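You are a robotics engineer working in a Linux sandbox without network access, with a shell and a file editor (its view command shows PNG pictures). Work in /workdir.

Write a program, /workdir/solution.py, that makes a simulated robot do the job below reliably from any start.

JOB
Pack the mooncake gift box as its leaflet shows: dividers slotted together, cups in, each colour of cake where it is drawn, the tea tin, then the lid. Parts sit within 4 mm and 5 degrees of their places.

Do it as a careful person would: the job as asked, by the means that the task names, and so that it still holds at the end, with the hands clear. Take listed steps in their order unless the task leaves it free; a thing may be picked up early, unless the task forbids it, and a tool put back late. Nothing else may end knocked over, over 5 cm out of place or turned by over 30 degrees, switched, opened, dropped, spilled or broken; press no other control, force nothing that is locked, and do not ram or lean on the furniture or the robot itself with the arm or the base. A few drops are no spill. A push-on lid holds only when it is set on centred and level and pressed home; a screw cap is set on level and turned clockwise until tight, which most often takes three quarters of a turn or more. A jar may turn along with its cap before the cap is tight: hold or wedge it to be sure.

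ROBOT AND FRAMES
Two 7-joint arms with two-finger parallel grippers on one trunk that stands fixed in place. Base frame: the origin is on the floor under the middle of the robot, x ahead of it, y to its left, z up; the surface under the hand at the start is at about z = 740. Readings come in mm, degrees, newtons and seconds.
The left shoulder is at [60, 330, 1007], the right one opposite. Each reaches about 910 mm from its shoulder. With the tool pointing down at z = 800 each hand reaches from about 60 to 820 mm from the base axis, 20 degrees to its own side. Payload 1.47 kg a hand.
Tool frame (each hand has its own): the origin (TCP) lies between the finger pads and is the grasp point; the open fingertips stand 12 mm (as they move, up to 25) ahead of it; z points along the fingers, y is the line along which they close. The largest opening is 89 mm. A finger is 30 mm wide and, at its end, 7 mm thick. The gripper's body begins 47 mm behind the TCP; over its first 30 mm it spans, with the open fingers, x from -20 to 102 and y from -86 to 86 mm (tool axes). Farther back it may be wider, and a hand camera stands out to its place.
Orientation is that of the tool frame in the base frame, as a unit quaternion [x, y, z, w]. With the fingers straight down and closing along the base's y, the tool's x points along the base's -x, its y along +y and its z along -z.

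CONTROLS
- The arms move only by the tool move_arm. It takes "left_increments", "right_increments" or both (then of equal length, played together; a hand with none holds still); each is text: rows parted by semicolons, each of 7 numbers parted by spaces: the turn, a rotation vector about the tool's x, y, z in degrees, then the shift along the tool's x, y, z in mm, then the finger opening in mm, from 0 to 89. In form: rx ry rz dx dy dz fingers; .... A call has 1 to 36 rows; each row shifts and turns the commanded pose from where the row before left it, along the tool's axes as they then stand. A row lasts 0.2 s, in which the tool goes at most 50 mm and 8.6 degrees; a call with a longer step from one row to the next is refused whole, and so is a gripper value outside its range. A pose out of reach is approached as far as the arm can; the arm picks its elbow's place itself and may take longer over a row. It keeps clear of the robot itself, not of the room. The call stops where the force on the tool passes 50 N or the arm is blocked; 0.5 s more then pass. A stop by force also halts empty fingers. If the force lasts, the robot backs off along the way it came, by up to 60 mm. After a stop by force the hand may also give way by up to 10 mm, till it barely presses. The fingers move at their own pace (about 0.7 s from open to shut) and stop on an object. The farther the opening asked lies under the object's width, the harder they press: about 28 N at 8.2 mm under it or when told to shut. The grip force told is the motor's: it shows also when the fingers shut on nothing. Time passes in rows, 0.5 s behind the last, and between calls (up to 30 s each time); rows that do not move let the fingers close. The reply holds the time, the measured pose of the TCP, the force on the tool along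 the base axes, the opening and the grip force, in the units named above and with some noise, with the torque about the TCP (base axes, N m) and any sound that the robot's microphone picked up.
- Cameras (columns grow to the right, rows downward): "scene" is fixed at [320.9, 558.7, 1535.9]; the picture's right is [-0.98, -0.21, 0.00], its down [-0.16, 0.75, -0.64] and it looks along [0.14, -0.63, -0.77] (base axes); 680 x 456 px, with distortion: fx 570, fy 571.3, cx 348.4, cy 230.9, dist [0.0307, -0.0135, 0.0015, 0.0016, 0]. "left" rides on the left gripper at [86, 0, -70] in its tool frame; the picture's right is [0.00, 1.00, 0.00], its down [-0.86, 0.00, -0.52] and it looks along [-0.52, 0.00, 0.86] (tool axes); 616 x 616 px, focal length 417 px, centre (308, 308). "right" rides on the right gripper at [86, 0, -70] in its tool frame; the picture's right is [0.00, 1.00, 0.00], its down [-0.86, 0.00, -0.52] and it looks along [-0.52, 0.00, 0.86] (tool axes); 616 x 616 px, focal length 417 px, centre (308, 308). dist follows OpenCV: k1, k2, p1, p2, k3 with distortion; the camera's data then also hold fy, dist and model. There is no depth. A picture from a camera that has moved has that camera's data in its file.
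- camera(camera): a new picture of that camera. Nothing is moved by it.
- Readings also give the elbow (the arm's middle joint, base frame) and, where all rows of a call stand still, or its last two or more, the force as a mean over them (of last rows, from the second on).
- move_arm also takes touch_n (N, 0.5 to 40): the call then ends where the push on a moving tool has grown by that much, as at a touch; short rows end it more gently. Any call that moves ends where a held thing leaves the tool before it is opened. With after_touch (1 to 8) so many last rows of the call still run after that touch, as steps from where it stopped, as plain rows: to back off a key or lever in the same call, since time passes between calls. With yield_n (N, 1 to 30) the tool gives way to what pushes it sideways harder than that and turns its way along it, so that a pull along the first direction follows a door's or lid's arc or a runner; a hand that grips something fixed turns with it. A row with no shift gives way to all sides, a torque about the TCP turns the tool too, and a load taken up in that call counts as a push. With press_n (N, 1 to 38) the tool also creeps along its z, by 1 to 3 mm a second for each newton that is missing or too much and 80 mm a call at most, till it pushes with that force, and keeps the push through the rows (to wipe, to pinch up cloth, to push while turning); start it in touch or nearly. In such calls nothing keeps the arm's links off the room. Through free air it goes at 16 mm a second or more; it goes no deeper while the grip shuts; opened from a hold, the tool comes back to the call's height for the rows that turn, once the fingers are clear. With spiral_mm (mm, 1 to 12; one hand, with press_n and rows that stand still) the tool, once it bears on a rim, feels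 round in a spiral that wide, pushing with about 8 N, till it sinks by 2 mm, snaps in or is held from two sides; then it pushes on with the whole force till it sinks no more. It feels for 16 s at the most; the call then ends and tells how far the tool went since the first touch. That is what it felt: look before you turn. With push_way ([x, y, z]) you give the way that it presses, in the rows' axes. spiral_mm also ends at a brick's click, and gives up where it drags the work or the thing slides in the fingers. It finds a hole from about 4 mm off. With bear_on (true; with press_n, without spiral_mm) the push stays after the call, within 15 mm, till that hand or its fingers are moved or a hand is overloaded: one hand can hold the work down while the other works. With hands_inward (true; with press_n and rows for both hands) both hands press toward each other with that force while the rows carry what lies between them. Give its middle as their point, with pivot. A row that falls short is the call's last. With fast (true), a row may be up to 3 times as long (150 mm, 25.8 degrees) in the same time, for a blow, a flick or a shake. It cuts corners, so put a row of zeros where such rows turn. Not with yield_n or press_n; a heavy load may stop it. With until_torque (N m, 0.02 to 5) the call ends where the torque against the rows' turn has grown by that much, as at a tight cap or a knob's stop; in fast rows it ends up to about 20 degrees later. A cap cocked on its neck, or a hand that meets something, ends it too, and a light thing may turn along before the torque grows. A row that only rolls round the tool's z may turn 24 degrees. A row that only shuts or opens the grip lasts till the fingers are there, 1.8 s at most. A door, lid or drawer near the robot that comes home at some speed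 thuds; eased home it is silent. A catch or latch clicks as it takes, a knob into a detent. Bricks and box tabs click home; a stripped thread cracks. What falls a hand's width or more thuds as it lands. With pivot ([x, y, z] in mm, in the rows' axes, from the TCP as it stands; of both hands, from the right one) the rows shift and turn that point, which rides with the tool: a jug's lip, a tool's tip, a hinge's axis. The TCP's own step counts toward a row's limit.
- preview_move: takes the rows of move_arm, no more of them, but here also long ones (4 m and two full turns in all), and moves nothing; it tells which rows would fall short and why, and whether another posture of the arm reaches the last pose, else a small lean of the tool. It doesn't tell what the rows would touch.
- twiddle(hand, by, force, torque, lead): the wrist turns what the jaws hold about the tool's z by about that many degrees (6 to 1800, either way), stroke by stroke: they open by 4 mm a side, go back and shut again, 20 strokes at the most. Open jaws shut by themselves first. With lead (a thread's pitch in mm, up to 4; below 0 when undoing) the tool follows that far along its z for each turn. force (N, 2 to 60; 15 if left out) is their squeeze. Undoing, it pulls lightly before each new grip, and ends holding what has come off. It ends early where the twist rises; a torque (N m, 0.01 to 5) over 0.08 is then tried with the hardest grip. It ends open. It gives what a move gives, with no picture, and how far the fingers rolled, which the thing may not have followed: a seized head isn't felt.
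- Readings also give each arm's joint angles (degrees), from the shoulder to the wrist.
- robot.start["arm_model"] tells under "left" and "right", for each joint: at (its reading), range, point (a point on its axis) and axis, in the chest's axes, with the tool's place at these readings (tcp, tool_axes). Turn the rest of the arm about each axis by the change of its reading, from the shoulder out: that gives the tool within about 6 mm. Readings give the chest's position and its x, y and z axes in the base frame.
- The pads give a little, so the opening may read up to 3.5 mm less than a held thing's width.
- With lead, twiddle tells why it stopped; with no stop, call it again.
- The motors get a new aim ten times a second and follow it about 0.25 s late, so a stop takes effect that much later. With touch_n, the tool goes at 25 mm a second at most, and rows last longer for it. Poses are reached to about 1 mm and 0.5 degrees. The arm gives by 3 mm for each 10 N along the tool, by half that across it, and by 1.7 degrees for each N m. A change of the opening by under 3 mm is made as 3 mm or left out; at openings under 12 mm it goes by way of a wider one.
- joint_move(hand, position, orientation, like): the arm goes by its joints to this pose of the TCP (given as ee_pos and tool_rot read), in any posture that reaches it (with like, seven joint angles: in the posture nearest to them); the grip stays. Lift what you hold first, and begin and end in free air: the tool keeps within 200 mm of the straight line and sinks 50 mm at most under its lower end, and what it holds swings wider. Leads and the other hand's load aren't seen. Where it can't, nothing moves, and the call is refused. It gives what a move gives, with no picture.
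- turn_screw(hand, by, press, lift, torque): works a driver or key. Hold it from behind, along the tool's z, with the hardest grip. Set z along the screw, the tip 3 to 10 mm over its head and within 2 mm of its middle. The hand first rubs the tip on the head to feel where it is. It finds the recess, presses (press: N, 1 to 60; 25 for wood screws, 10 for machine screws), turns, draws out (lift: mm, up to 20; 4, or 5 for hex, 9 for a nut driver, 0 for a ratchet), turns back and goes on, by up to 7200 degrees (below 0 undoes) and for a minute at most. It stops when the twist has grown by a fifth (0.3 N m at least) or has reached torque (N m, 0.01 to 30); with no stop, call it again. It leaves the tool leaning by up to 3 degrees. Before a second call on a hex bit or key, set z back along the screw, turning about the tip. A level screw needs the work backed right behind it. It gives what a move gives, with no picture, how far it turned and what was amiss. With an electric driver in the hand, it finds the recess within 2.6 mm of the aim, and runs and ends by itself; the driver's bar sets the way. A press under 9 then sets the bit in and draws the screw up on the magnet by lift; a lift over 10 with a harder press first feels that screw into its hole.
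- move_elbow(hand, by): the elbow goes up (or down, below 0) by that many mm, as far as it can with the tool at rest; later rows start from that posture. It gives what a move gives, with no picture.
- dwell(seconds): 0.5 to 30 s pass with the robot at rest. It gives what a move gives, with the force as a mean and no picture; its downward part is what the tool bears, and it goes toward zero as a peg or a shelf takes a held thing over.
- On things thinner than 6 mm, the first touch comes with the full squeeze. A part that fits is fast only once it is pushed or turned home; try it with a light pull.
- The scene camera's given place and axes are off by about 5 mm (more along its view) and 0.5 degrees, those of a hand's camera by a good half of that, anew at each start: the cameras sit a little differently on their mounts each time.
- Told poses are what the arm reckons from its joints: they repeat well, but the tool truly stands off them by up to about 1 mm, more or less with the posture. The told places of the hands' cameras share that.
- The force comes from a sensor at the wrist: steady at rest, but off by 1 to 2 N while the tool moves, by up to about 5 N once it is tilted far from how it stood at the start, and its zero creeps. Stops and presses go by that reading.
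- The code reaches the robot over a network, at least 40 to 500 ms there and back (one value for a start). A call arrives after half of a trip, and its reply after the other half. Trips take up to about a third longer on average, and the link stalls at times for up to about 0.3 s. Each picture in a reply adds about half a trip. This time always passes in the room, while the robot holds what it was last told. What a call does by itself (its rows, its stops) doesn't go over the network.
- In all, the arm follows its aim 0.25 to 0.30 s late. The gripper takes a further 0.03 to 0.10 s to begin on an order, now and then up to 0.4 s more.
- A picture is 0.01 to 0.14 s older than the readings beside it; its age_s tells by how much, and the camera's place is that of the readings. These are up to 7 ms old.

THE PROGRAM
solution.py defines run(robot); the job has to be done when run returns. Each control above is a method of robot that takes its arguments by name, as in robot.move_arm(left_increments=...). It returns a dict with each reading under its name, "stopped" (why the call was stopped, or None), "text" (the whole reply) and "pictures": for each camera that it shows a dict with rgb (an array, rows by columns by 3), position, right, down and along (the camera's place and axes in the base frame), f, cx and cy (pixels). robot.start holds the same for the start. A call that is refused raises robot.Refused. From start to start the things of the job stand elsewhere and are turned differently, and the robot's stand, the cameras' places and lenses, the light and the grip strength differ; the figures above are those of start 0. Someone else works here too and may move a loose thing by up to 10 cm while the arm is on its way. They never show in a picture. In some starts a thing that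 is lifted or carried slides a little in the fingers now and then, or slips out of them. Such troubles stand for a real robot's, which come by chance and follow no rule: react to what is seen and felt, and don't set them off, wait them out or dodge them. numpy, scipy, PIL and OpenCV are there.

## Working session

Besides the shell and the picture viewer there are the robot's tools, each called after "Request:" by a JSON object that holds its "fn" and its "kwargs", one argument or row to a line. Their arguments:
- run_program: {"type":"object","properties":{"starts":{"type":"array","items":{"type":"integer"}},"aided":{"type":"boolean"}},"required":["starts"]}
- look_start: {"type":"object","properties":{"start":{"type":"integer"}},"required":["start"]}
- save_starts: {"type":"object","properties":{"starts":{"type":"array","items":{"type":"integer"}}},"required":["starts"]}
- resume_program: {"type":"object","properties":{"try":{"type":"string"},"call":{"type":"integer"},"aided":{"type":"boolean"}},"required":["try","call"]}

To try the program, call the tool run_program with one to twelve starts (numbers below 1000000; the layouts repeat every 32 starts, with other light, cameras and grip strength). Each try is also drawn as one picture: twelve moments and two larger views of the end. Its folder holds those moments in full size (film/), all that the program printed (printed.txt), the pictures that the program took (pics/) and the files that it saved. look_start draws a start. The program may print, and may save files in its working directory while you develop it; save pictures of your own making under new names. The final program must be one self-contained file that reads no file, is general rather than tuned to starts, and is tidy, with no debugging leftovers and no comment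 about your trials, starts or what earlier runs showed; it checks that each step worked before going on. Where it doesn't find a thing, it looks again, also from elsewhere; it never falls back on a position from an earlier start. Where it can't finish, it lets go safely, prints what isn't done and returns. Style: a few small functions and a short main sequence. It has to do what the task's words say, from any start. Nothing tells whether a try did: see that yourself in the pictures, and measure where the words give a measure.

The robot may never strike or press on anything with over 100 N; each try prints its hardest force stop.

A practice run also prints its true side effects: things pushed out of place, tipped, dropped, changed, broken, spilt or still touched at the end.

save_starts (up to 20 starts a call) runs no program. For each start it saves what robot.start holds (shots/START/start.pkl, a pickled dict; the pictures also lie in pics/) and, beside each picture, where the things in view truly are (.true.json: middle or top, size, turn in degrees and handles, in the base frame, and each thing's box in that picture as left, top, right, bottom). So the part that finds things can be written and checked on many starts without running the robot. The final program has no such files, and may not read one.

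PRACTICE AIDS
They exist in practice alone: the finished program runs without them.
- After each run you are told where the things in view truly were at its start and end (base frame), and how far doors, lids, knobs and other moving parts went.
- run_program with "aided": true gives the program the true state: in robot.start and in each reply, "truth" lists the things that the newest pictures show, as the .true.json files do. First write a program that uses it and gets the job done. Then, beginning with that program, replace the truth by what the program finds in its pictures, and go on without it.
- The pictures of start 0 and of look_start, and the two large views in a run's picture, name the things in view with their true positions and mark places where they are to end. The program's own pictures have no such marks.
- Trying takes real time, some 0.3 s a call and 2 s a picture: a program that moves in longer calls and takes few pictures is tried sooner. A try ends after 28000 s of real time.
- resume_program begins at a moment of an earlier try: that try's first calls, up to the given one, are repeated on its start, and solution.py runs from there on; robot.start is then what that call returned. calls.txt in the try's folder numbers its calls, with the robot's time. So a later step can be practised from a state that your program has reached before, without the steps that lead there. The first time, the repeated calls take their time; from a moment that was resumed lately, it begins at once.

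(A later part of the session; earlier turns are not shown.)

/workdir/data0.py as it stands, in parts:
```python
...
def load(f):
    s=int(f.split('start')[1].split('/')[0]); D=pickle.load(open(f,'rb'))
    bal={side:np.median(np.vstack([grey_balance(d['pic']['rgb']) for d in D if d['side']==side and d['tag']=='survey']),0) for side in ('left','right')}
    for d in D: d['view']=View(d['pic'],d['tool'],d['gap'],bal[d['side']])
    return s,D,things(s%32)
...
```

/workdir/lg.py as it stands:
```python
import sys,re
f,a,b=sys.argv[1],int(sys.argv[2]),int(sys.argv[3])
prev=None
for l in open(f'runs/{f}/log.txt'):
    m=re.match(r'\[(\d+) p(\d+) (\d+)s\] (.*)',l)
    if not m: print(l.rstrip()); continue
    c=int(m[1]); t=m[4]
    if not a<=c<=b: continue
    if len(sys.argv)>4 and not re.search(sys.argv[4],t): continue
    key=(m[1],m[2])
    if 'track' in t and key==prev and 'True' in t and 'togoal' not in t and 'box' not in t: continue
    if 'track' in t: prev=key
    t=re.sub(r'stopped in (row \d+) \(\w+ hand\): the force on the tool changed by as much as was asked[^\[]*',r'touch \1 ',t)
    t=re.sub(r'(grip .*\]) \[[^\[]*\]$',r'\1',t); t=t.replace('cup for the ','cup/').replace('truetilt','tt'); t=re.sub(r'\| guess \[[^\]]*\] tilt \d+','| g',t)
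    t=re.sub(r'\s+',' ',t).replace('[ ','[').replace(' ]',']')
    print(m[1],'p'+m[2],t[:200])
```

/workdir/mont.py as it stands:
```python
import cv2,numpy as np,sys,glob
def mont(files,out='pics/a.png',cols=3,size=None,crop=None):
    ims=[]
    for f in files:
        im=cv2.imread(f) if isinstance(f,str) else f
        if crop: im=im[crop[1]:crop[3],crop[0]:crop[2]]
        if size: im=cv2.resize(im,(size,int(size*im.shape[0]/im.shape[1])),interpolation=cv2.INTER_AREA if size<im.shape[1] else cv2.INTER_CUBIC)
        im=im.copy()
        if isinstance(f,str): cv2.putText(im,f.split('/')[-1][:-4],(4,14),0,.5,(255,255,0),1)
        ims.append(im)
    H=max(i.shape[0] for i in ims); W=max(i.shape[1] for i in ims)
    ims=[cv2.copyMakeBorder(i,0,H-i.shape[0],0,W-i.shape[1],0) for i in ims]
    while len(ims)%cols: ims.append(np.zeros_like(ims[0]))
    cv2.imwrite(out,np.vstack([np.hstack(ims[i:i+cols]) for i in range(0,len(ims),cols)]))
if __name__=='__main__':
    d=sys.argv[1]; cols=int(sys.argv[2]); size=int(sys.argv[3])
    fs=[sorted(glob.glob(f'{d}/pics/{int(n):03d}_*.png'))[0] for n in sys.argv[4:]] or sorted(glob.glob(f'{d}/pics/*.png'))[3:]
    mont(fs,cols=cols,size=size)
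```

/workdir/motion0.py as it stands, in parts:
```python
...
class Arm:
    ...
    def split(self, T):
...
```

```bash
cd /workdir && ls runs | tail -8; for r in runs/019_*; do r=$(basename $r); echo == $r; python3 lg.py $r 0 9999 'togoal|TROUBLE|GAVE|END' | cut -c1-150; done
```

```text
017_start1
017_start65
018_start1
019_start1
019_start10
019_start23
019_start4
019_start9
== 019_start1
52 p20  track long divider True 0.79/0.57/0.77 [543.3 8.9 774.] tilt 0 ERR [0.3 -0.1 0.] tt 0 dyaw -0.3 togoal [1.1 0.3 0.]
80 p28  track short divider True 0.53/0.45/0.51 [543.9 -28.1 774.] tilt 0 ERR [1.9 -0.1 0.] tt 0 dyaw -0.1 togoal [0.7 0.6 0.]
107 p36  track short divider True 0.58/0.42/0.57 [545.3 45.1 774.] tilt 0 ERR [2.3 0.1 0.] tt 0 dyaw -0.3 togoal [1.6 0.3 0.]
139 p47  track cup/yellow cake True 0.82/0.81/0.80 [581.8 -65.3 765.] tilt 0 ERR [-0.2 -1.3 0.] tt 0 dyaw -0.7 togoal [1.1 -0. 0.]
168 p55  track cup/pink cake True 0.74/0.73/0.71 [581.6 6.5 765.] tilt 0 ERR [-0.4 -1.5 0.] tt 0 dyaw -0.2 togoal [0.4 -1.3 0.]
206 p66  track cup/green cake True 0.83/0.87/0.78 [577.3 81.1 765.] tilt 0 ERR [0.3 -0.9 0.] tt 0 dyaw -0.3 togoal [-3.7 0. 0.]
210 p68  track cup/green cake True 0.84/0.78/0.80 [577.3 81.2 765.] tilt 0 ERR [0.3 -0.8 0.] tt 0 dyaw -0.4 togoal [-3.7 0.1 0.]
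237 p74  track cup/green cake True 0.88/0.85/0.85 [581.4 80.2 765.] tilt 0 ERR [0.4 -0.8 0.] tt 0 dyaw -0.4 togoal [0.4 -1. 0.]
270 p85  track cup/white cake True 0.86/0.86/0.84 [506.3 -66.3 765.] tilt 0 ERR [-0.7 -1.3 0.] tt 0 dyaw -0.3 togoal [0.2 -1.6 0.]
300 p93  track cup/purple cake True 0.84/0.86/0.82 [507.8 79.8 765.] tilt 0 ERR [-0.2 -1.2 0.] tt 0 dyaw 0.2 togoal [0.2 -1.8 0.]
353 p109  track yellow cake True 0.76/0.76/0.70 [582.1 -64.2 775.] tilt 0 ERR [3.1 -1.2 0.] tt 0 togoal [1.4 1. 0.]
381 p117  track pink cake True 0.59/0.56/0.59 [582.4 8.4 775.] tilt 0 ERR [3.4 -1.6 0.] tt 0 togoal [1.1 0.7 0.]
409 p125  track green cake True 0.73/0.75/0.66 [582.1 81.7 775.] tilt 0 ERR [3.1 -1.3 0.] tt 0 togoal [0.1 1. 0.]
440 p133  track white cake True 0.67/0.66/0.64 [506.9 -65.2 775.] tilt 0 ERR [-0.1 -2.2 0.] tt 0 togoal [0.5 -0.5 0.]
469 p141  track purple cake True 0.69/0.68/0.61 [509.4 82.7 775.] tilt 0 ERR [4.4 -1.3 0.] tt 0 togoal [1.7 1.3 0.]
501 p149  track tea tin True 0.42/0.51/0.38 [508.9 8.2 776.5] tilt 0 ERR [3.9 -0.8 0.5] tt 0 togoal [1.8 -0.2 0.]
531 p157  track lid True 0.86/0.82/0.70 [543.9 8.5 793.5] tilt 0 ERR [0.9 -1.5 0.] tt 0 dyaw -0.3 togoal [0.4 0.2 0.]
532 p157 END cpu 48.570755331
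== 019_start10
58 p20  track long divider True 0.81/0.61/0.72 [507.2 61.2 774.] tilt 0 ERR [0.2 0.2 0.] tt 0 dyaw 0.4 togoal [0.3 0.2 0.]
97 p28  track short divider True 0.78/0.59/0.71 [509.1 25.7 774.] tilt 0 ERR [1.1 -0.3 0.] tt 0 dyaw 0.3 togoal [-0.4 0.9 0.]
126 p36  track short divider True 0.78/0.58/0.73 [504.4 97.2 774.] tilt 0 ERR [0.4 0.2 0.] tt 0 dyaw 0.3 togoal [-0.8 -0.4 0.]
161 p47  track cup/yellow cake True 0.81/0.78/0.76 [546.8 -11.7 765.] tilt 0 ERR [-0.2 -1.7 0.] tt 0 dyaw -0.4 togoal [-1.1 -1.2 0.]
189 p55  track cup/pink cake True 0.86/0.82/0.84 [543.7 61.2 765.] tilt 0 ERR [-0.3 -1.8 0.] tt 0 dyaw 0.1 togoal [-0.1 -1.1 0.]
218 p63  track cup/green cake True 0.84/0.84/0.79 [539.1 135.2 765.] tilt 0 ERR [0.1 0.2 0.] tt 0 dyaw 0.3 togoal [-0.3 -0.1 0.]
255 p74  track cup/white cake True 0.82/0.83/0.76 [475.5 -14.2 765.] tilt 0 ERR [0.5 -0.2 0.] tt 0 dyaw -0.3 togoal [1.3 -0.5 0.]
293 p85  track cup/purple cake True 0.84/0.83/0.82 [465.1 129. 765.] tilt 0 ERR [0.1 -2. 0.] tt 0 dyaw 0.4 togoal [0.1 -1.7 0.]
321 p93  track yellow cake True 0.71/0.71/0.69 [548.6 -11.8 775.] tilt 0 ERR [-0.4 -1.8 0.] tt 0 togoal [0.7 -0.8 0.]
350 p101  track pink cake True 0.72/0.63/0.69 [544.7 62. 775.] tilt 0 ERR [0.7 -1. 0.] tt 0 togoal [0.9 -0.1 0.]
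381 p109  track green cake True 0.74/0.78/0.68 [540.8 135.1 775.] tilt 0 ERR [-0.2 -1.9 0.] tt 0 togoal [1.3 0.4 0.]
406 p117  track white cake True 0.70/0.75/0.67 [474.5 -16.3 775.] tilt 0 ERR [-0.5 -2.3 0.] tt 0 togoal [0.9 -1. 0.]
448 p130  track purple cake True 0.75/0.65/0.69 [466.5 130. 775.] tilt 0 ERR [0.5 -1. 0.] tt 0 togoal [0.1 -1.5 0.]
480 p138  track tea tin True 0.52/0.69/0.46 [473. 59.9 776.5] tilt 0 ERR [1. -0.1 0.5] tt 0 togoal [3. 1.1 0.]
484 p140  track tea tin True 0.66/0.60/0.64 [472.7 59.6 776.5] tilt 0 ERR [0.7 -0.4 0.5] tt 0 togoal [2.7 0.8 0.]
493 p140 TROUBLE the left arm fell short
521 p150  track tea tin True 0.59/0.69/0.51 [472.6 60.4 776.5] tilt 0 ERR [-0.4 0.4 0.5] tt 0 togoal [2.6 1.7 0.]
525 p152  track tea tin True 0.65/0.59/0.63 [473.5 60.1 776.5] tilt 0 ERR [0.5 0.1 0.5] tt 0 togoal [3.5 1.4 0.]
549 p158  track tea tin True 0.51/0.71/0.47 [470.9 58.3 776.5] tilt 0 ERR [0.9 0.3 0.5] tt 0 togoal [0.9 -0.3 0.]
570 p163  track lid True 0.87/0.84/0.64 [507.9 59.7 793.5] tilt 0 ERR [-0.1 0.7 0.] tt 0 dyaw 0.3 togoal [0.6 -1.1 0.]
571 p163 END cpu 46.596885402
== 019_start23
53 p20  track long divider True 0.76/0.55/0.73 [569.7 -92.2 774.] tilt 0 ERR [-0.3 -0.2 0.] tt 0 dyaw -0.1 togoal [-0.1 1. 0.]
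85 p28  track short divider True 0.72/0.46/0.70 [569.1 -127.1 774.] tilt 0 ERR [1.1 0.9 0.] tt 0 dyaw -0.9 togoal [0.8 1. 0.]
117 p36  track short divider True 0.75/0.54/0.72 [573.4 -54.7 774.] tilt 0 ERR [0.4 0.3 0.] tt 0 dyaw -0.5 togoal [-0. 0.6 0.]
152 p47  track cup/yellow cake True 0.76/0.75/0.73 [603.7 -167.3 765.] tilt 0 ERR [-0.3 -0.3 0.] tt 0 dyaw -0.1 togoal [0.1 -0.4 0.]
180 p55  track cup/pink cake True 0.75/0.79/0.66 [608.8 -94.2 765.] tilt 0 ERR [-0.2 -0.2 0.] tt 0 dyaw 0.0 togoal [0.6 0. 0.]
208 p63  track cup/green cake True 0.82/0.84/0.77 [612.4 -21.3 765.] tilt 0 ERR [-0.6 -0.3 0.] tt 0 dyaw -0.2 togoal [-0.7 -0.3 0.]
237 p71  track cup/white cake True 0.80/0.80/0.77 [528.2 -161.8 765.] tilt 0 ERR [0.2 0.2 0.] tt 0 dyaw -0.4 togoal [-0.8 -0. 0.]
298 p92  track cup/purple cake True 0.87/0.86/0.83 [538.2 -16.6 765.] tilt 0 ERR [0.2 0.4 0.] tt 0 dyaw -0.5 togoal [-0.5 -0.2 0.]
329 p100  track yellow cake True 0.76/0.80/0.73 [603.9 -167.5 775.] tilt 0 ERR [-0.1 -0.5 0.] tt 0 togoal [0.4 -0.6 0.]
358 p108  track pink cake True 0.63/0.62/0.62 [609.3 -94.2 775.] tilt 0 ERR [0.3 -0.2 0.] tt 0 togoal [1. -0.1 0.]
383 p116  track green cake True 0.76/0.79/0.73 [613.4 -22.1 775.] tilt 0 ERR [0.4 -1.1 0.] tt 0 togoal [0.4 -0.7 0.]
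416 p127  track white cake True 0.57/0.53/0.52 [529.6 -162.5 775.] tilt 0 ERR [0.6 -1.5 0.] tt 0 togoal [0.8 -0.4 0.]
448 p138  track purple cake True 0.71/0.76/0.68 [539.2 -16.6 775.] tilt 0 ERR [-0.8 0.4 0.] tt 0 togoal [0.3 -0.3 0.]
479 p146  track tea tin True 0.47/0.63/0.41 [535.1 -89.3 776.5] tilt 0 ERR [1.1 -0.3 0.5] tt 0 togoal [1. -0.2 0.]
505 p154  track lid True 0.97/0.96/0.92 [570.1 -91.6 793.5] tilt 0 ERR [1.1 -0.6 0.] tt 0 dyaw -0.8 togoal [-0.7 0.1 0.]
506 p154 END cpu 46.024138615000005
== 019_start4
55 p20  track long divider True 0.81/0.60/0.75 [593.1 7.6 774.] tilt 0 ERR [1.1 0.6 0.] tt 0 dyaw -0.5 togoal [-0.1 0.3 0.]
64 p22 TROUBLE stopped in row 6 (left hand): the held thing left the tool; the commanded pose is now the measured one
119 p40  track short divider True 0.68/0.48/0.64 [596.2 -28.3 774.] tilt 0 ERR [1.2 -0.3 0.] tt 0 dyaw -0.4 togoal [0.3 0.4 0.]
147 p48  track short divider True 0.62/0.39/0.58 [592.6 44. 774.] tilt 0 ERR [1.6 0. 0.] tt 0 dyaw 0.5 togoal [1.1 -0.1 0.]
151 p50 TROUBLE the cup/yellow cake is not where it was thought to be
175 p60 TROUBLE no hand can get at the cup/yellow cake
234 p81  track cup/yellow cake True 0.58/0.71/0.51 [632. -63.5 765.] tilt 0 ERR [-2. -0.5 0.] tt 0 dyaw -0.5 togoal [-2.5 -0.1 0.]
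258 p89  track cup/pink cake True 0.71/0.63/0.52 [629.3 8.6 765.] tilt 0 ERR [-1.7 -0.4 0.] tt 0 dyaw -0.9 togoal [-0.8 -1.2 0.]
287 p97  track cup/green cake True 0.56/0.73/0.52 [623.9 83.5 765.] tilt 0 ERR [-2.1 0.5 0.] tt 0 dyaw -0.3 togoal [-1.5 1.1 0.]
321 p108  track cup/white cake True 0.82/0.86/0.77 [559.6 -68. 765.] tilt 0 ERR [-0.4 -1. 0.] tt 0 dyaw 0.2 togoal [-1.3 -0.5 0.]
354 p119  track cup/purple cake True 0.66/0.66/0.60 [549.7 76.8 762.5] tilt 12 ERR [-3.3 -0.2 -2.5] tt 0 dyaw 1.7 togoal [-1.1 -1.4 -2.5]
380 p127  track yellow cake True 0.70/0.77/0.66 [634.7 -61.8 775.] tilt 0 ERR [-2.3 -1.8 0.] tt 0 togoal [0.2 0.4 0.]
413 p135  track pink cake True 0.62/0.65/0.57 [628.7 12. 775.] tilt 0 ERR [1.7 -2. 0.] tt 0 togoal [-0.8 2.3 0.]
480 p154  track green cake True 0.73/0.70/0.71 [626.3 83. 775.] tilt 0 ERR [0.3 -1. 0.] tt 0 togoal [-0.4 0.6 0.]
521 p165  track white cake True 0.62/0.68/0.56 [558.8 -68.9 775.] tilt 0 ERR [0.8 2.1 0.] tt 0 togoal [-1.6 -0.9 0.]
577 p181  track purple cake True 0.74/0.77/0.68 [552.3 78.6 775.] tilt 0 ERR [-1.7 -2.4 0.] tt 0 togoal [1.5 0.8 0.]
603 p189  track tea tin True 0.68/0.83/0.65 [555.2 5.4 776.5] tilt 0 ERR [-2.8 -0.6 0.5] tt 0 togoal [-0.2 -0.4 0.]
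632 p197  track lid True 0.85/0.94/0.76 [594.1 7.8 793.5] tilt 0 ERR [1.1 -1.2 0.] tt 0 dyaw 0.2 togoal [0.3 0. 0.]
633 p197 END cpu 112.588263954
== 019_start9
55 p20  track long divider True 0.77/0.60/0.61 [478. 75.6 774.] tilt 0 ERR [-0. 1.6 0.] tt 0 dyaw -0.1 togoal [1.6 0.2 0.]
90 p28  track short divider True 0.68/0.47/0.54 [480.7 38.5 774.] tilt 0 ERR [0.7 0.5 0.] tt 0 dyaw -0.4 togoal [0.4 1. 0.]
126 p36  track short divider True 0.68/0.47/0.47 [479.6 111.4 774.] tilt 0 ERR [2.6 1.4 0.] tt 0 dyaw 0.3 togoal [3. 0.5 0.]
130 p38  track short divider True 0.75/0.84/0.55 [477.2 110. 774.] tilt 0 ERR [0.2 0. 0.] tt 0 dyaw 0.2 togoal [0.5 -0.8 0.]
156 p44  track short divider True 0.71/0.60/0.58 [477. 110.4 774.] tilt 0 ERR [0. -0.6 0.] tt 0 dyaw 0.4 togoal [-0.1 -0.6 0.]
188 p52  track cup/yellow cake True 0.70/0.75/0.69 [520.3 3.9 765.] tilt 0 ERR [1.3 0.9 0.] tt 0 dyaw 1.4 togoal [-0.1 -0.1 0.]
220 p60  track cup/pink cake True 0.72/0.71/0.70 [516.7 77.5 765.] tilt 0 ERR [1.7 0.5 0.] tt 0 dyaw 0.3 togoal [0.6 0.5 0.]
252 p71  track cup/green cake True 0.76/0.68/0.65 [513.1 149.6 765.] tilt 0 ERR [0.1 -0.4 0.] tt 0 dyaw 0.0 togoal [0.7 -0.4 0.]
280 p79  track cup/white cake True 0.87/0.85/0.82 [447.1 0.6 765.] tilt 0 ERR [0.1 1.6 0.] tt 0 dyaw -0.5 togoal [1.4 0.3 0.]
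307 p87  track cup/purple cake True 0.83/0.79/0.81 [439. 145.3 765.] tilt 0 ERR [-0. 0.3 0.] tt 0 dyaw 0.1 togoal [1. -0.6 0.]
335 p95  track yellow cake True 0.74/0.77/0.72 [521.3 3.7 775.] tilt 0 ERR [0.3 -0.3 0.] tt 0 togoal [1. -0.5 0.]
361 p103  track pink cake True 0.69/0.66/0.67 [517.5 76.5 775.] tilt 0 ERR [0.5 -0.5 0.] tt 0 togoal [1.2 -0.8 0.]
392 p111  track green cake True 0.74/0.72/0.73 [512.3 149.9 775.] tilt 0 ERR [0.3 -0.1 0.] tt 0 togoal [-0.1 -0. 0.]
417 p119  track white cake True 0.66/0.65/0.65 [446.1 -0.6 775.] tilt 0 ERR [0.1 -0.6 0.] tt 0 togoal [0.1 -0.8 0.]
448 p127  track purple cake True 0.76/0.69/0.71 [438.1 145.5 775.] tilt 0 ERR [0.1 -0.5 0.] tt 0 togoal [0.2 -0.6 0.]
473 p135  track tea tin True 0.62/0.55/0.55 [442.7 72.5 776.5] tilt 0 ERR [-0.3 -0.5 0.5] tt 0 togoal [0.7 -0.7 0.]
500 p143  track lid True 0.93/0.95/0.84 [478.6 74.9 793.5] tilt 0 ERR [0.6 -1.1 0.] tt 0 dyaw 0.1 togoal [-0.5 -0.1 0.]
501 p143 END cpu 41.122508047
```

```bash
cd /workdir && cat > ev.py <<'E'
import sys,pickle,numpy as np,glob
np.set_printoptions(suppress=True,precision=1,linewidth=200)
G={'long divider':[(0,0)],'short divider':[(0,-36.5),(0,36.5)],'cake cup':[(37.25,-73),(37.25,0),(37.25,73),(-37.25,-73),(-37.25,73)],'tea tin':[(-37.25,0)]}
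G['mooncake']=G['cake cup']
Z={'long divider':774,'short divider':774,'cake cup':765,'mooncake':775,'tea tin':776}
def ev(d,verbose):
    rec=pickle.load(open(d+'/rec.pkl','rb'))
    last={}
    box=None
    for i,(n,a,r) in enumerate(rec):
        tr=r.get('truth') or []
        if n!='camera': continue
        b=[t for t in tr if t['name']=='mooncake box']
        if b: box=b[0]
        if box is None: continue
        yaw=(box['yaw']+45)%90-45; c,s=np.cos(np.radians(yaw)),np.sin(np.radians(yaw))
        for t in tr:
            q=np.subtract(t['centre'],box['centre']); q=np.array([c*q[0]+s*q[1],-s*q[0]+c*q[1]])
            if t['name'] in G and abs(q[0])<76 and abs(q[1])<111 and t['centre'][2]<800:
                k=int(np.argmin([np.linalg.norm(q-g) for g in G[t['name']]]))
                last[t['name'],k]=(i,q-G[t['name']][k],t['centre'][2]-Z[t['name']],t['tilt'],(t['yaw']-yaw+45)%90-45,t['size'])
            if t['name']=='mooncake box lid' and np.linalg.norm(q)<40: last['lid',0]=(i,q,t['centre'][2]-806,t['tilt'],(t['yaw']-yaw+45)%90-45,t['size'])
    worst=max(last.items(),key=lambda kv:np.linalg.norm(kv[1][1]))
    print(d,len(last),'worst',worst[0],np.linalg.norm(worst[1][1]).round(1),'dz',max(abs(v[2]) for v in last.values()),'tilt',max(v[3] for v in last.values()),'yaw',max(abs(v[4]) for k,v in last.items() if k[0] not in('mooncake','tea tin')),
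       'all',np.sort([np.linalg.norm(v[1]) for v in last.values()])[::-1][:6])
    if verbose:
        for k,v in last.items(): print('  ',k,*v)
for p in sys.argv[1].split(','):
    for d in sorted(glob.glob(f'runs/{p}')): ev(d,len(sys.argv)>2)
E
python3 ev.py '019_*'; python3 ev.py 019_start1,019_start4 v
```

```text
runs/019_start1 15 worst ('cake cup', 4) 2.5 dz 0.0 tilt 0 yaw 1.0 all [2.5 2.  1.6 1.6 1.6 1.6]
runs/019_start10 15 worst ('lid', 0) 2.2 dz 0.0 tilt 0 yaw 1.0 all [2.2 2.  1.8 1.8 1.6 1.5]
runs/019_start23 15 worst ('lid', 0) 2.2 dz 0.0 tilt 0 yaw 1.0 all [2.2 1.2 1.1 1.  1.  1. ]
runs/019_start4 15 worst ('cake cup', 3) 5.3 dz 0.0 tilt 0 yaw 2.0 all [5.3 4.6 4.6 4.3 3.2 2.8]
runs/019_start9 15 worst ('cake cup', 3) 1.8 dz 0.0 tilt 0 yaw 1.0 all [1.8 1.5 1.4 1.4 1.2 1.2]
runs/019_start1 15 worst ('cake cup', 4) 2.5 dz 0.0 tilt 0 yaw 1.0 all [2.5 2.  1.6 1.6 1.6 1.6]
   ('long divider', 0) 531 [0. 0.] 0.0 0 0.0 [214.0, 3.0, 36.0]
   ('short divider', 0) 531 [-1.  -0.5] 0.0 0 0.0 [144.0, 3.0, 36.0]
   ('short divider', 1) 531 [ 0.  -0.5] 0.0 0 0.0 [144.0, 3.0, 36.0]
   ('cake cup', 0) 531 [0.8 0. ] 0.0 0 0.0 [57.0, 57.0, 18.0]
   ('cake cup', 1) 531 [ 0.8 -1. ] 0.0 0 0.0 [57.0, 57.0, 18.0]
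   ('cake cup', 2) 531 [ 0.8 -1. ] 0.0 0 0.0 [57.0, 57.0, 18.0]
   ('cake cup', 3) 531 [ 1.2 -1. ] 0.0 0 0.0 [57.0, 57.0, 18.0]
   ('cake cup', 4) 531 [ 2.2 -1. ] 0.0 0 -1.0 [57.0, 57.0, 18.0]
   ('mooncake', 0) 531 [-1.2  1. ] 0.0 0 37.0 [46.0, 46.0, 31.0]
   ('mooncake', 1) 531 [-1.2  1. ] 0.0 0 28.0 [46.0, 46.0, 31.0]
   ('mooncake', 2) 531 [-1.2  1. ] 0.0 0 37.0 [46.0, 46.0, 31.0]
   ('mooncake', 3) 531 [1.2 1. ] 0.0 0 25.0 [46.0, 46.0, 31.0]
   ('mooncake', 4) 531 [0.2 2. ] 0.0 0 10.0 [46.0, 46.0, 31.0]
   ('tea tin', 0) 531 [-0.8  0. ] 0.0 0 -23.0 [54.0, 54.0, 41.0]
   ('lid', 0) 531 [0. 1.] 0.0 0 0.0 [231.0, 161.0, 44.0]
runs/019_start4 15 worst ('cake cup', 3) 5.3 dz 0.0 tilt 0 yaw 2.0 all [5.3 4.6 4.6 4.3 3.2 2.8]
   ('long divider', 0) 632 [0. 0.] 0.0 0 0.0 [214.0, 3.0, 36.0]
   ('short divider', 0) 632 [-0.5  0.4] 0.0 0 0.0 [144.0, 3.0, 36.0]
   ('short divider', 1) 632 [0.6 0.5] 0.0 0 0.0 [144.0, 3.0, 36.0]
   ('cake cup', 0) 632 [-1.2  0.3] 0.0 0 -1.0 [57.0, 57.0, 18.0]
   ('cake cup', 1) 632 [-2.   2.5] 0.0 0 -2.0 [57.0, 57.0, 18.0]
   ('cake cup', 2) 632 [ 0.9 -0.5] 0.0 0 0.0 [57.0, 57.0, 18.0]
   ('cake cup', 3) 632 [-4.2 -3.3] 0.0 0 -2.0 [57.0, 57.0, 18.0]
   ('cake cup', 4) 632 [ 2.2 -0.4] 0.0 0 -1.0 [57.0, 57.0, 18.0]
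   ('mooncake', 0) 632 [1.9 2.1] 0.0 0 32.0 [46.0, 46.0, 31.0]
   ('mooncake', 1) 632 [-2.9  3.6] 0.0 0 11.0 [46.0, 46.0, 31.0]
   ('mooncake', 2) 632 [1.  0.5] 0.0 0 -31.0 [46.0, 46.0, 31.0]
   ('mooncake', 3) 632 [-3.2 -3.4] 0.0 0 8.0 [46.0, 46.0, 31.0]
   ('mooncake', 4) 632 [3.4 2.5] 0.0 0 42.0 [46.0, 46.0, 31.0]
   ('tea tin', 0) 632 [2.2 0.4] 0.0 0 28.0 [54.0, 54.0, 41.0]
   ('lid', 0) 632 [0.1 1. ] 0.0 0 -1.0 [231.0, 161.0, 44.0]
```

```bash
cd /workdir && cat > hist.py <<'E'
import sys,pickle,numpy as np
from ev import G,Z
d='runs/'+sys.argv[2]
rec=pickle.load(open(d+'/rec.pkl','rb'))
last={};box=None;lb=None;p=2
for i,(n,a,r) in enumerate(rec):
    tr=r.get('truth') or []
    if n!='camera': continue
    p+=1
    b=[t for t in tr if t['name']=='mooncake box']
    if b: box=b[0]
    if box is None: continue
    if lb is None or np.linalg.norm(np.subtract(lb['centre'],box['centre']))>1.2 or lb['yaw']!=box['yaw']: print(i,'p',p,'BOX',box['centre'],box['yaw']); lb=box
    yaw=(box['yaw']+45)%90-45; c,s=np.cos(np.radians(yaw)),np.sin(np.radians(yaw))
    for t in tr:
        q=np.subtract(t['centre'],box['centre']); q=np.array([c*q[0]+s*q[1],-s*q[0]+c*q[1]])
        if t['name'] in G and abs(q[0])<76 and abs(q[1])<111 and t['centre'][2]<800:
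            k=int(np.argmin([np.linalg.norm(q-g) for g in G[t['name']]])); e=q-G[t['name']][k]
            if (t['name'],k) not in last or np.linalg.norm(last[t['name'],k]-e)>1.5:
                print(i,'p',p,t['name'],k,e.round(1),t['centre'],t['tilt']); last[t['name'],k]=e
E
python3 hist.py none 019_start4; python3 lg.py 019_start4 0 9999 'calib|rebox|PLAN|TROUBLE|held|stop' | cut -c1-190
```

```text
4 p 3 BOX [592.0, 8.0, 776.0] -86.0
47 p 16 long divider 0 [-0.1 -1. ] [592.0, 7.0, 774.0] 0
110 p 36 short divider 0 [-0.5  0.4] [595.0, -28.0, 774.0] 0
138 p 44 short divider 1 [ 0.5 -0.4] [591.0, 44.0, 774.0] 0
226 p 77 cake cup 0 [-1.3 -0.7] [634.0, -63.0, 765.0] 0
250 p 85 cake cup 1 [ 0.7 -1.7] [631.0, 9.0, 765.0] 0
279 p 93 cake cup 2 [ 0.9 -0.5] [626.0, 83.0, 765.0] 0
313 p 104 cake cup 3 [-0.9  0.5] [560.0, -67.0, 765.0] 0
346 p 115 cake cup 4 [ 2.2 -1.4] [553.0, 77.0, 765.0] 0
372 p 123 mooncake 0 [1.9 2.1] [637.0, -60.0, 775.0] 0
405 p 131 mooncake 1 [-2.9  3.6] [627.0, 14.0, 775.0] 0
405 p 131 cake cup 1 [-2.   2.5] [628.0, 13.0, 765.0] 0
472 p 150 mooncake 2 [1.  0.5] [626.0, 84.0, 775.0] 0
513 p 161 cake cup 3 [-4.2 -3.3] [557.0, -71.0, 765.0] 0
513 p 161 mooncake 3 [-3.2 -3.4] [558.0, -71.0, 775.0] 0
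569 p 177 mooncake 4 [3.4 2.5] [554.0, 81.0, 775.0] 0
595 p 185 tea tin 0 [2.2 0.4] [558.0, 6.0, 776.0] 0
17 p9  calib 0.95/0.93 [0.5 -1.6 -2.6] [0.1 0.1 0.] [591.9 7.3 776.] tilt 0 ERR [-0.1 -0.7 0.] tt 0 dyaw -0.4
24 p12  calib 0.94/0.90 [2.4 -2.3 0.1] [0.1 0.1 -0.] [593.3 8. 776.] tilt 0 ERR [1.3 -0. 0.] tt 0 dyaw -0.6
28 p14 PLAN long divider left lean 0 [-9.9 103.3 457.5] [-32.6 126. 560.1] to [593.3 8. 774.]
38 p15  held long divider 0.93 moved [0.3 -0.1 0.] [-0. 0. 0.1] [594. 8.5 850.3] tilt 0 ERR [1. 0.5 -0.7] tt 0 dyaw -0.3 | g ERR [0.9 0.1 -0.7] tt 0 dyaw -0.4
55 p20  rebox 0.88/0.84 [0. -0.2] [593.3 7.8 776.] tilt 0 ERR [1.3 -0.2 0.] tt 0 dyaw -0.6
59 p22 PLAN short divider left lean 0 [-13.2 106.6 372.4] [-35.2 38.6 550.4] to [595.5 -28.6 774.]
64 p22  stop: stopped in row 6 (left hand): the held thing left the tool; the commanded pose is now the measured one [494.2, 227.7, 836.7] [-0.2, 0.1, -0.2]
64 p22 TROUBLE stopped in row 6 (left hand): the held thing left the tool; the commanded pose is now the measured one
83 p29  rebox 0.87/0.80 [-1.3 0.5] [592.1 7.4 776.] tilt 0 ERR [0.1 -0.6 0.] tt 0 dyaw -0.4
90 p32  rebox 0.89/0.87 [1.6 0.2] [593.8 7.6 776.] tilt 0 ERR [1.8 -0.4 0.] tt 0 dyaw -0.6
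94 p34 PLAN short divider left lean 0 [-13.3 106.9 372.6] [-35.2 38.5 550.8] to [595.9 -28.8 774.]
101 p35  held short divider 0.87 moved [-0.7 -0. 0.] [-0. 0. 0.] [595.3 -28.7 850.2] tilt 0 ERR [0.3 0.3 3.2] tt 4 dyaw 0.6 | g ERR [0.9 0.3 3.2] tt 4 dyaw 0.6
106 p35  stop: touch row 22 [571.5, -29.9, 808.7] [-0.1, 0.3, 1.1]
119 p40  rebox 0.91/0.89 [-0.1 0.1] [593.7 7.7 776.] tilt 0 ERR [0.7 -0.3 0.] tt 0 dyaw -0.6
123 p42 PLAN short divider left lean 0 [-11.7 105.1 415.4] [-29.6 33. 508.1] to [591.5 44.1 774.]
132 p43  held short divider 0.86 moved [0.1 0. 0.] [0. -0. -0.] [591.8 43.6 850.] tilt 0 ERR [0.8 -0.4 -0.] tt 0 dyaw 0.4 | g ERR [0.8 -0.4 -0.] tt 0 dyaw 0.4
147 p48  rebox 0.93/0.92 [-0. -0.1] [593.6 7.6 776.] tilt 0 ERR [0.6 -0.4 0.] tt 0 dyaw -0.6
151 p50 TROUBLE the cup/yellow cake is not where it was thought to be
168 p57  rebox 0.86/0.81 [-0.7 -0.4] [592.8 7.5 776.] tilt 0 ERR [-0.2 -0.5 0.] tt 0 dyaw -0.4
175 p60  rebox 0.82/0.81 [1.2 0.] [594. 7.6 776.] tilt 0 ERR [1. -0.4 0.] tt 0 dyaw -0.5
175 p60 TROUBLE no hand can get at the cup/yellow cake
191 p67  rebox 0.87/0.77 [-0.4 -0.] [592.6 7.5 776.] tilt 0 ERR [-0.4 -0.5 0.] tt 0 dyaw -0.4
198 p70  rebox 0.85/0.83 [1.1 -0.1] [593.8 7.4 776.] tilt 0 ERR [0.8 -0.6 0.] tt 0 dyaw -0.6
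205 p73  rebox 0.87/0.78 [-1. 0.1] [592.7 7.5 776.] tilt 0 ERR [-0.3 -0.5 0.] tt 0 dyaw -0.3
209 p75 PLAN cup/yellow cake right lean 30 [-4.9 228.5 608.2] [30.4 153.3 443.7] to [634.6 -63. 765.]
219 p76  held cup/yellow cake 0.86 moved [1.8 -0.4 -1.6] [0.1 1.2 -0.3] [633.2 -62.1 839.1] tilt 1 ERR [-0.8 -0.1 -0.9] tt 0 dyaw 0.4 | g ERR [1. -0.4 0.7] tt 0 dyaw 0.7
234 p81  rebox 0.89/0.82 [-0.1 -0.1] [592.7 7.3 776.] tilt 0 ERR [-0.3 -0.7 0.] tt 0 dyaw -0.4
238 p83 PLAN cup/pink cake right lean 7 [10.4 173. 597.] [32.2 151.5 559.1] to [629.8 9.7 765.]
240 p83  stop: touch row 17 [751.3, -206.8, 783.1] [0.0, -0.2, 0.9]
244 p84  held cup/pink cake 0.75 moved [1. 0.3 -1.] [-0. 1.6 -0.7] [629.4 10. 840.1] tilt 2 ERR [-1.6 0. -1.9] tt 0 dyaw -0.3 | g ERR [-0.6 0.4 -0.9] tt 0 dyaw 0.4
258 p89  rebox 0.83/0.68 [0.2 0.2] [592.8 7.5 776.] tilt 0 ERR [-0.2 -0.5 0.] tt 0 dyaw -0.4
262 p91 PLAN cup/green cake right lean 15 [17.1 188.4 592.9] [39.5 144.2 567.9] to [625.4 82.7 765.]
272 p92  held cup/green cake 0.71 moved [0.7 -0.6 -0.7] [0.5 1.2 0.6] [623.7 82.6 841.9] tilt 1 ERR [-1.3 0.6 -1.1] tt 0 dyaw 0.4 | g ERR [-0.6 0. -0.3] tt 0 dyaw -0.2
287 p97  rebox 0.84/0.73 [0.1 -0.2] [592.9 7.3 776.] tilt 0 ERR [-0.1 -0.7 0.] tt 0 dyaw -0.4
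294 p100  rebox 0.90/0.86 [0.7 0.4] [593.6 7.7 776.] tilt 0 ERR [0.6 -0.3 0.] tt 0 dyaw -0.5
298 p102 PLAN cup/white cake left lean 7 [-23.9 223.5 609.] [-40.5 223.9 540.] to [560.9 -67.4 765.]
300 p102  stop: touch row 16 [713.4, 62.2, 784.0] [-0.4, 0.1, 1.0]
304 p103  held cup/white cake 0.57 moved [-0.4 0.1 -0.2] [0. 1.8 -0.1] [561.1 -67. 841.1] tilt 2 ERR [1.1 -1. 0.1] tt 0 dyaw 0.3 | g ERR [0.8 -1. 0.3] tt 0 dyaw 0.5
321 p108  rebox 0.91/0.88 [0.1 -0.] [593.7 7.7 776.] tilt 0 ERR [0.7 -0.3 0.] tt 0 dyaw -0.6
328 p111  rebox 0.89/0.82 [-1. -0.4] [592.7 7.2 776.] tilt 0 ERR [-0.3 -0.8 0.] tt 0 dyaw -0.3
332 p113 PLAN cup/purple cake right lean 15 [25.2 161.4 627.3] [43.8 139.9 508.6] to [550.8 77.7 765.]
339 p114  held cup/purple cake 0.70 moved [-0.5 -0.4 -0.5] [0.3 0.3 0.7] [550.3 79. 842.] tilt 0 ERR [-0.7 0. -1.] tt 0 dyaw 1.5 | g ERR [-1.1 -0.4 -0.5] tt 0 dyaw 0.8
354 p119  rebox 0.83/0.75 [-0.1 0.6] [592.6 7.8 776.] tilt 0 ERR [-0.4 -0.2 0.] tt 0 dyaw -0.3
358 p121 PLAN yellow cake right lean 0 [16.3 253.7 441.8] [25. 203.7 559.2] to [634.4 -62.7 775.5]
365 p122  held yellow cake 0.81 moved [2.5 -0.1 -3.9] [-0.1 -2. -0.] [632.6 -64. 848.8] tilt 2 ERR [-3.4 -3. -3.2] tt 0 | g ERR [-1.7 -1.2 0.7] tt 0
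380 p127  rebox 0.68/0.65 [0.2 0.5] [592.7 8.3 776.] tilt 0 ERR [-0.3 0.3 0.] tt 0 dyaw -0.3
384 p129 PLAN pink cake right lean 0 [45.2 247.8 345.4] [30.9 287.8 589.5] to [629.9 10.7 775.5]
393 p130  held pink cake 0.77 moved [2.4 -0.1 -3.7] [-0.1 -0.5 0.] [631.5 9.7 847.8] tilt 1 ERR [3.5 -3.3 -4.2] tt 3 | g ERR [1.8 -1.6 -0.5] tt 3
395 p130  stop: touch row 20 [628.6, 13.4, 813.3] [0.0, 0.2, -0.1]
413 p135  rebox 0.91/0.83 [-0.3 -1.] [592.5 7.4 776.] tilt 0 ERR [-0.5 -0.6 0.] tt 0 dyaw -0.3
417 p137 PLAN green cake right lean 0 [-2.8 272.8 445.2] [16.8 253.2 407.8] to [522.2 -190.6 768.]
427 p138  held green cake 0.86 moved [2.2 -0.2 -7.8] [-0.1 -1.2 0.] [522.5 -191.5 837.] tilt 1 ERR [-0.5 -4.5 -4.] tt 0 | g ERR [-0.4 -2.3 3.8] tt 0
444 p143  rebox 0.88/0.79 [0.3 -0.3] [592.7 7. 776.] tilt 0 ERR [-0.3 -1. 0.] tt 0 dyaw -0.2
451 p146  rebox 0.87/0.78 [1.3 0.8] [594. 7.8 776.] tilt 0 ERR [1. -0.2 0.] tt 0 dyaw -0.6
455 p148 PLAN green cake left lean 0 [-48.1 317.9 618.4] [-23.6 252. 544.] to [626.8 82.9 775.5]
463 p149  held green cake 0.88 moved [1.1 -0.1 -1.4] [-0. -2.1 -0.] [625.5 82.5 850.8] tilt 2 ERR [-0.5 -1.5 -1.2] tt 0 | g ERR [0.2 -0.8 0.2] tt 0
480 p154  rebox 0.93/0.87 [-0.2 -0.4] [593.9 7.4 776.] tilt 0 ERR [0.9 -0.6 0.] tt 0 dyaw -0.6
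487 p157  rebox 0.88/0.80 [-1.1 0.] [592.7 7.5 776.] tilt 0 ERR [-0.3 -0.5 0.] tt 0 dyaw -0.3
491 p159 PLAN white cake right lean 0 [0.8 89.2 544.1] [27.7 21.1 490.6] to [560.3 -67.8 775.5]
501 p160  held white cake 0.84 moved [2.1 -0.2 -3.9] [-0.1 -1.1 0.] [561.6 -66.7 848.2] tilt 1 ERR [2.6 3.3 -3.8] tt 0 | g ERR [1. 1.9 0.1] tt 0
503 p160  stop: touch row 20 [558.7, -69.6, 813.4] [-0.3, -0.6, -0.1]
521 p165  rebox 0.88/0.78 [0.1 -0.2] [592.9 7.3 776.] tilt 0 ERR [-0.1 -0.7 0.] tt 0 dyaw -0.3
525 p167 PLAN purple cake right lean 0 [-0.3 270.3 623.2] [1. 269. 610.8] to [746. -317.7 768.]
532 p168  held purple cake 0.80 moved [1.8 -0.2 -4.6] [-0.1 -0.9 -0.] [745.5 -319.1 841.1] tilt 1 ERR [-0.5 -5.1 -3.9] tt 0 | g ERR [-0.3 -3.3 0.6] tt 0
546 p173  rebox 0.91/0.83 [-0.2 0.4] [592.7 7.7 776.] tilt 0 ERR [-0.3 -0.3 0.] tt 0 dyaw -0.3
550 p175 PLAN purple cake right lean 0 [1.2 268.8 611.8] [39.7 189. 563.9] to [550.8 78.1 775.5]
560 p176  held purple cake 0.85 moved [2.4 0. -4.] [0.1 -2. 0.] [548.5 75.6 849.2] tilt 2 ERR [-2.5 -3.4 -3.8] tt 0 | g ERR [-0.9 -1.6 0.1] tt 0
577 p181  rebox 0.88/0.78 [0.1 -0.4] [592.8 7.3 776.] tilt 0 ERR [-0.2 -0.7 0.] tt 0 dyaw -0.3
581 p183 PLAN tea tin right lean 0 [-1.5 267.5 256.1] [34. 172.2 525.2] to [555.6 4.9 780.]
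588 p184  held tea tin 0.81 moved [0. -0.3 -0.4] [-0.2 0. 0.] [556.5 5.1 856.1] tilt 0 ERR [-2.5 -0.9 -2.9] tt 1 | g ERR [-2.4 -1.2 -2.5] tt 1
603 p189  rebox 0.84/0.67 [-0.2 1.] [592.6 8.3 776.] tilt 0 ERR [-0.4 0.3 0.] tt 0 dyaw -0.3
610 p192  rebox 0.94/0.89 [1.2 -0.6] [593.8 7.7 776.] tilt 0 ERR [0.8 -0.3 0.] tt 0 dyaw -0.5
614 p194 PLAN lid left lean 0 [-7.1 280.5 579.5] [-31.1 304.6 552.9] to [593.8 7.7 793.5]
622 p195  held lid 0.99 moved [-0.3 -0.8 0.5] [0.2 -0.4 0.] [592.3 7.3 870.4] tilt 0 ERR [0.2 -1.8 -0.1] tt 0 dyaw -0.5 | g ERR [0.6 -0.8 -0.6] tt 0 dyaw -0.5
```

```bash
cd /workdir && cat rp.py; cat b7.py | head -60; ls runs/019_start4/pics | head; python3 - <<'E'
import pickle
rec=pickle.load(open('runs/019_start4/rec.pkl','rb'))
print(rec[0][2]['pictures'])
for n,a,r in rec:
    if n=='camera': print(r['pictures'], r['truth'][:2]); break
E
```

```text
"""Rebuilds the views of a recorded run."""
import pickle,glob,sys,time,re
exec(open('core.py').read()+open('core2.py').read()+open('core3.py').read())
from mont import mont
np.set_printoptions(suppress=True,precision=1,linewidth=200)
class FA:
    def __init__(s,side): s.side=side; s.mount=np.eye(4); s.doubt=0.; s.greys=[]
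def tpose(r,side):
    P=shift(*r[side+'_ee_pos']); P[:3,:3]=Rotation.from_quat(r[side+'_tool_rot']).as_matrix(); return P
class Run:
    def __init__(s,name):
        s.name=name; s.rec=pickle.load(open(f'runs/{name}/rec.pkl','rb')); s.A={k:FA(k) for k in ('left','right')}; s.pics={}; s.cache={}
        n=2; last=s.rec[0][2]
        for i,(nm,a,r) in enumerate(s.rec):
            if nm=='camera': n+=1; s.pics[n]=(i,a['camera'],r,last)
            else: last=r
        s.files=sorted(glob.glob(f'runs/{name}/pics/*.png'))
        s.log=open(f'runs/{name}/log.txt').read()
        for side,ns in (('left',(3,4)),('right',(5,6))):
            for n in ns: s.view(n)
        for m in re.finditer(r'p(\d+) \d+s\]   calib \S+ \[(.*?)\] \[(.*?)\]',s.log):
            s.A[s.pics[int(m[1])][1]].mount=shift(*map(float,m[2].split()))@turn(*map(float,m[3].split()))
        T=[t for n in (3,4,5,6,7,8,9) for t in s.pics[n][2].get('truth') or [] if t['name']=='mooncake box']
        if T:
            B=shift(*T[0]['centre'])@turn(z=T[0]['yaw']+90)
            for a in s.A.values():
                ns=[n for n in range(7,13) if s.pics[n][1]==a.side]; a.mount=np.eye(4); a.doubt=6
                a.mount=fit(Thing('b',BOX,'red','pale red'),B,[s.view(n) for n in ns],(10,10,0,0,0,5,3,3,3,.3,.3,.3)).mount; a.doubt=0
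    def view(s,n):
        if n not in s.cache:
            i,side,r,last=s.pics[n]; a=s.A[side]; a.pose=tpose(last,side); a.reply=last
            rgb=cv2.imread(s.files[n])[...,::-1]
            v=View({**r['pictures'][side],'rgb':rgb},a); v.raw=rgb; v.tool=a.pose; v.truth=r.get('truth'); v.gap=last[side+'_finger_gap']
            if len(s.cache)>14: s.cache.pop(next(iter(s.cache)))
            s.cache[n]=v
        return s.cache[n]
def draw(v,thing,pose,reach=None,screens=(),gamma=.6):
    im=np.uint8(255*(v.raw[...,::-1]/255.)**gamma).copy()
    im[(v.free>0)!=(cv2.erode(v.free,np.ones((3,3)))>0)]=(255,0,255)
    if thing is not None:
        e=edges(thing,pose,v,np.eye(4),reach or 10,screens)
        for p,q,t,w in zip(v.project(apply(pose,e.points)),e.pixels,e.trust,e.weight):
            cv2.circle(im,tuple(np.int32(p*16)),24,(0,255,255) if w else (128,128,128),-1,16,4)
            if t>.05: cv2.circle(im,tuple(np.int32(q*16)),24,(0,int(100+155*t),0),-1,16,4)
    return im
def tp(t,kind=None): return shift(*t['centre'])@turn(z=t['yaw'])
"""Lid: outline against disc."""
from b1 import *
for name in sys.argv[1:]:
    R=Run(name); sv={n for ns in surveys(R) for n in ns}
    print(name,[(t['centre'],t['yaw']) for t in truth([R.view(n) for n in (3,4,5,6,7)]) if t['name']=='mooncake box'])
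    for m in re.finditer(r'p(\d+) \d+s\]   track (lid) (True|False) \S+ \[(.*?)\]',R.log):
        n=int(m[1])
        if n in sv or n==12: continue
        V=[R.view(n-1),R.view(n)]; T=truth(V); t=[t for t in T if t['name']=='mooncake box lid'][0]
        P=shift(*t['centre'])@shift(z=-12.5)@turn(z=t['yaw']+90)
        lid=parts_in_order()[-1]; moon=lid.shapes[1]; out=[]
        for shapes in ((lid,),(moon,),(lid,moon)):
            lid.shapes=shapes; f=fit(lid,P@shift(1,1),V,(10,10,0,0,0,20)); d=inv(P)@f.pose
            out.append('%s %.1f %.2f/%.2f'%(d[:2,3],angles(d)[2],f.score,f.weakest))
        r=[]
        for v in V:
            e=edges(moon,f.pose,v,np.eye(4),6,()); k=e.trust>.1
            r.append(np.median(((e.pixels-v.project(apply(f.pose,e.points)))*e.normals).sum(1)[k])*norm(v.eye()-P[:3,3])/v.f)
        print('  ',n,t['centre'],' | '.join(out),np.array(r),flush=True)
000_left.json
000_left.png
000_right.json
000_right.png
000_scene.json
000_scene.png
006_left.json
006_left.png
008_left.json
008_left.png
{'scene': {'position': array([ 349.1, -561.1, 1671.4]), 'right': array([ 0.9196, -0.393 ,  0.    ]), 'down': array([-0.3233, -0.7565, -0.5684]), 'along': array([ 0.2234,  0.5227, -0.8227]), 'f': 520.3, 'cx': 348.4, 'cy': 230.9, 'fy': 521.5, 'dist': array([ 0.0307, -0.0135,  0.0015,  0.0016,  0.    ]), 'model': 'radial', 'age_s': 0.11}, 'right': {'position': array([ 315.3, -230.4, 1173.7]), 'right': array([1.6e-03, 1.0e+00, 7.0e-04]), 'down': array([ 0.8559, -0.0018,  0.517 ]), 'along': array([ 5.170e-01, -2.000e-04, -8.559e-01]), 'f': 417.0, 'cx': 308.0, 'cy': 308.0, 'age_s': 0.107}, 'left': {'position': array([ 361.8,  120. , 1123.9]), 'right': array([ 0.0012,  1.    , -0.0013]), 'down': array([ 8.548e-01, -3.000e-04,  5.189e-01]), 'along': array([ 0.5189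, -0.0018, -0.8548]), 'f': 417.0, 'cx': 308.0, 'cy': 308.0, 'age_s': 0.138}}
{'left': {'position': array([ 580.4,  283.7, 1160.4]), 'right': array([ 1.0e+00, -5.0e-04, -1.1e-03]), 'down': array([ 1.000e-04, -8.584e-01,  5.131e-01]), 'along': array([-0.0012, -0.5131, -0.8584]), 'f': 417.0, 'cx': 308.0, 'cy': 308.0, 'age_s': 0.126}} [{'name': 'long divider', 'centre': [582.0, 258.0, 770.0], 'size': [214.0, 3.0, 36.0], 'yaw': -86.0, 'tilt': 0, 'foot_top_z': [752.0, 788.0]}, {'name': 'short divider', 'centre': [492.0, 252.0, 770.0], 'size': [144.0, 3.0, 36.0], 'yaw': -86.0, 'tilt': 0, 'foot_top_z': [752.0, 788.0]}]
```

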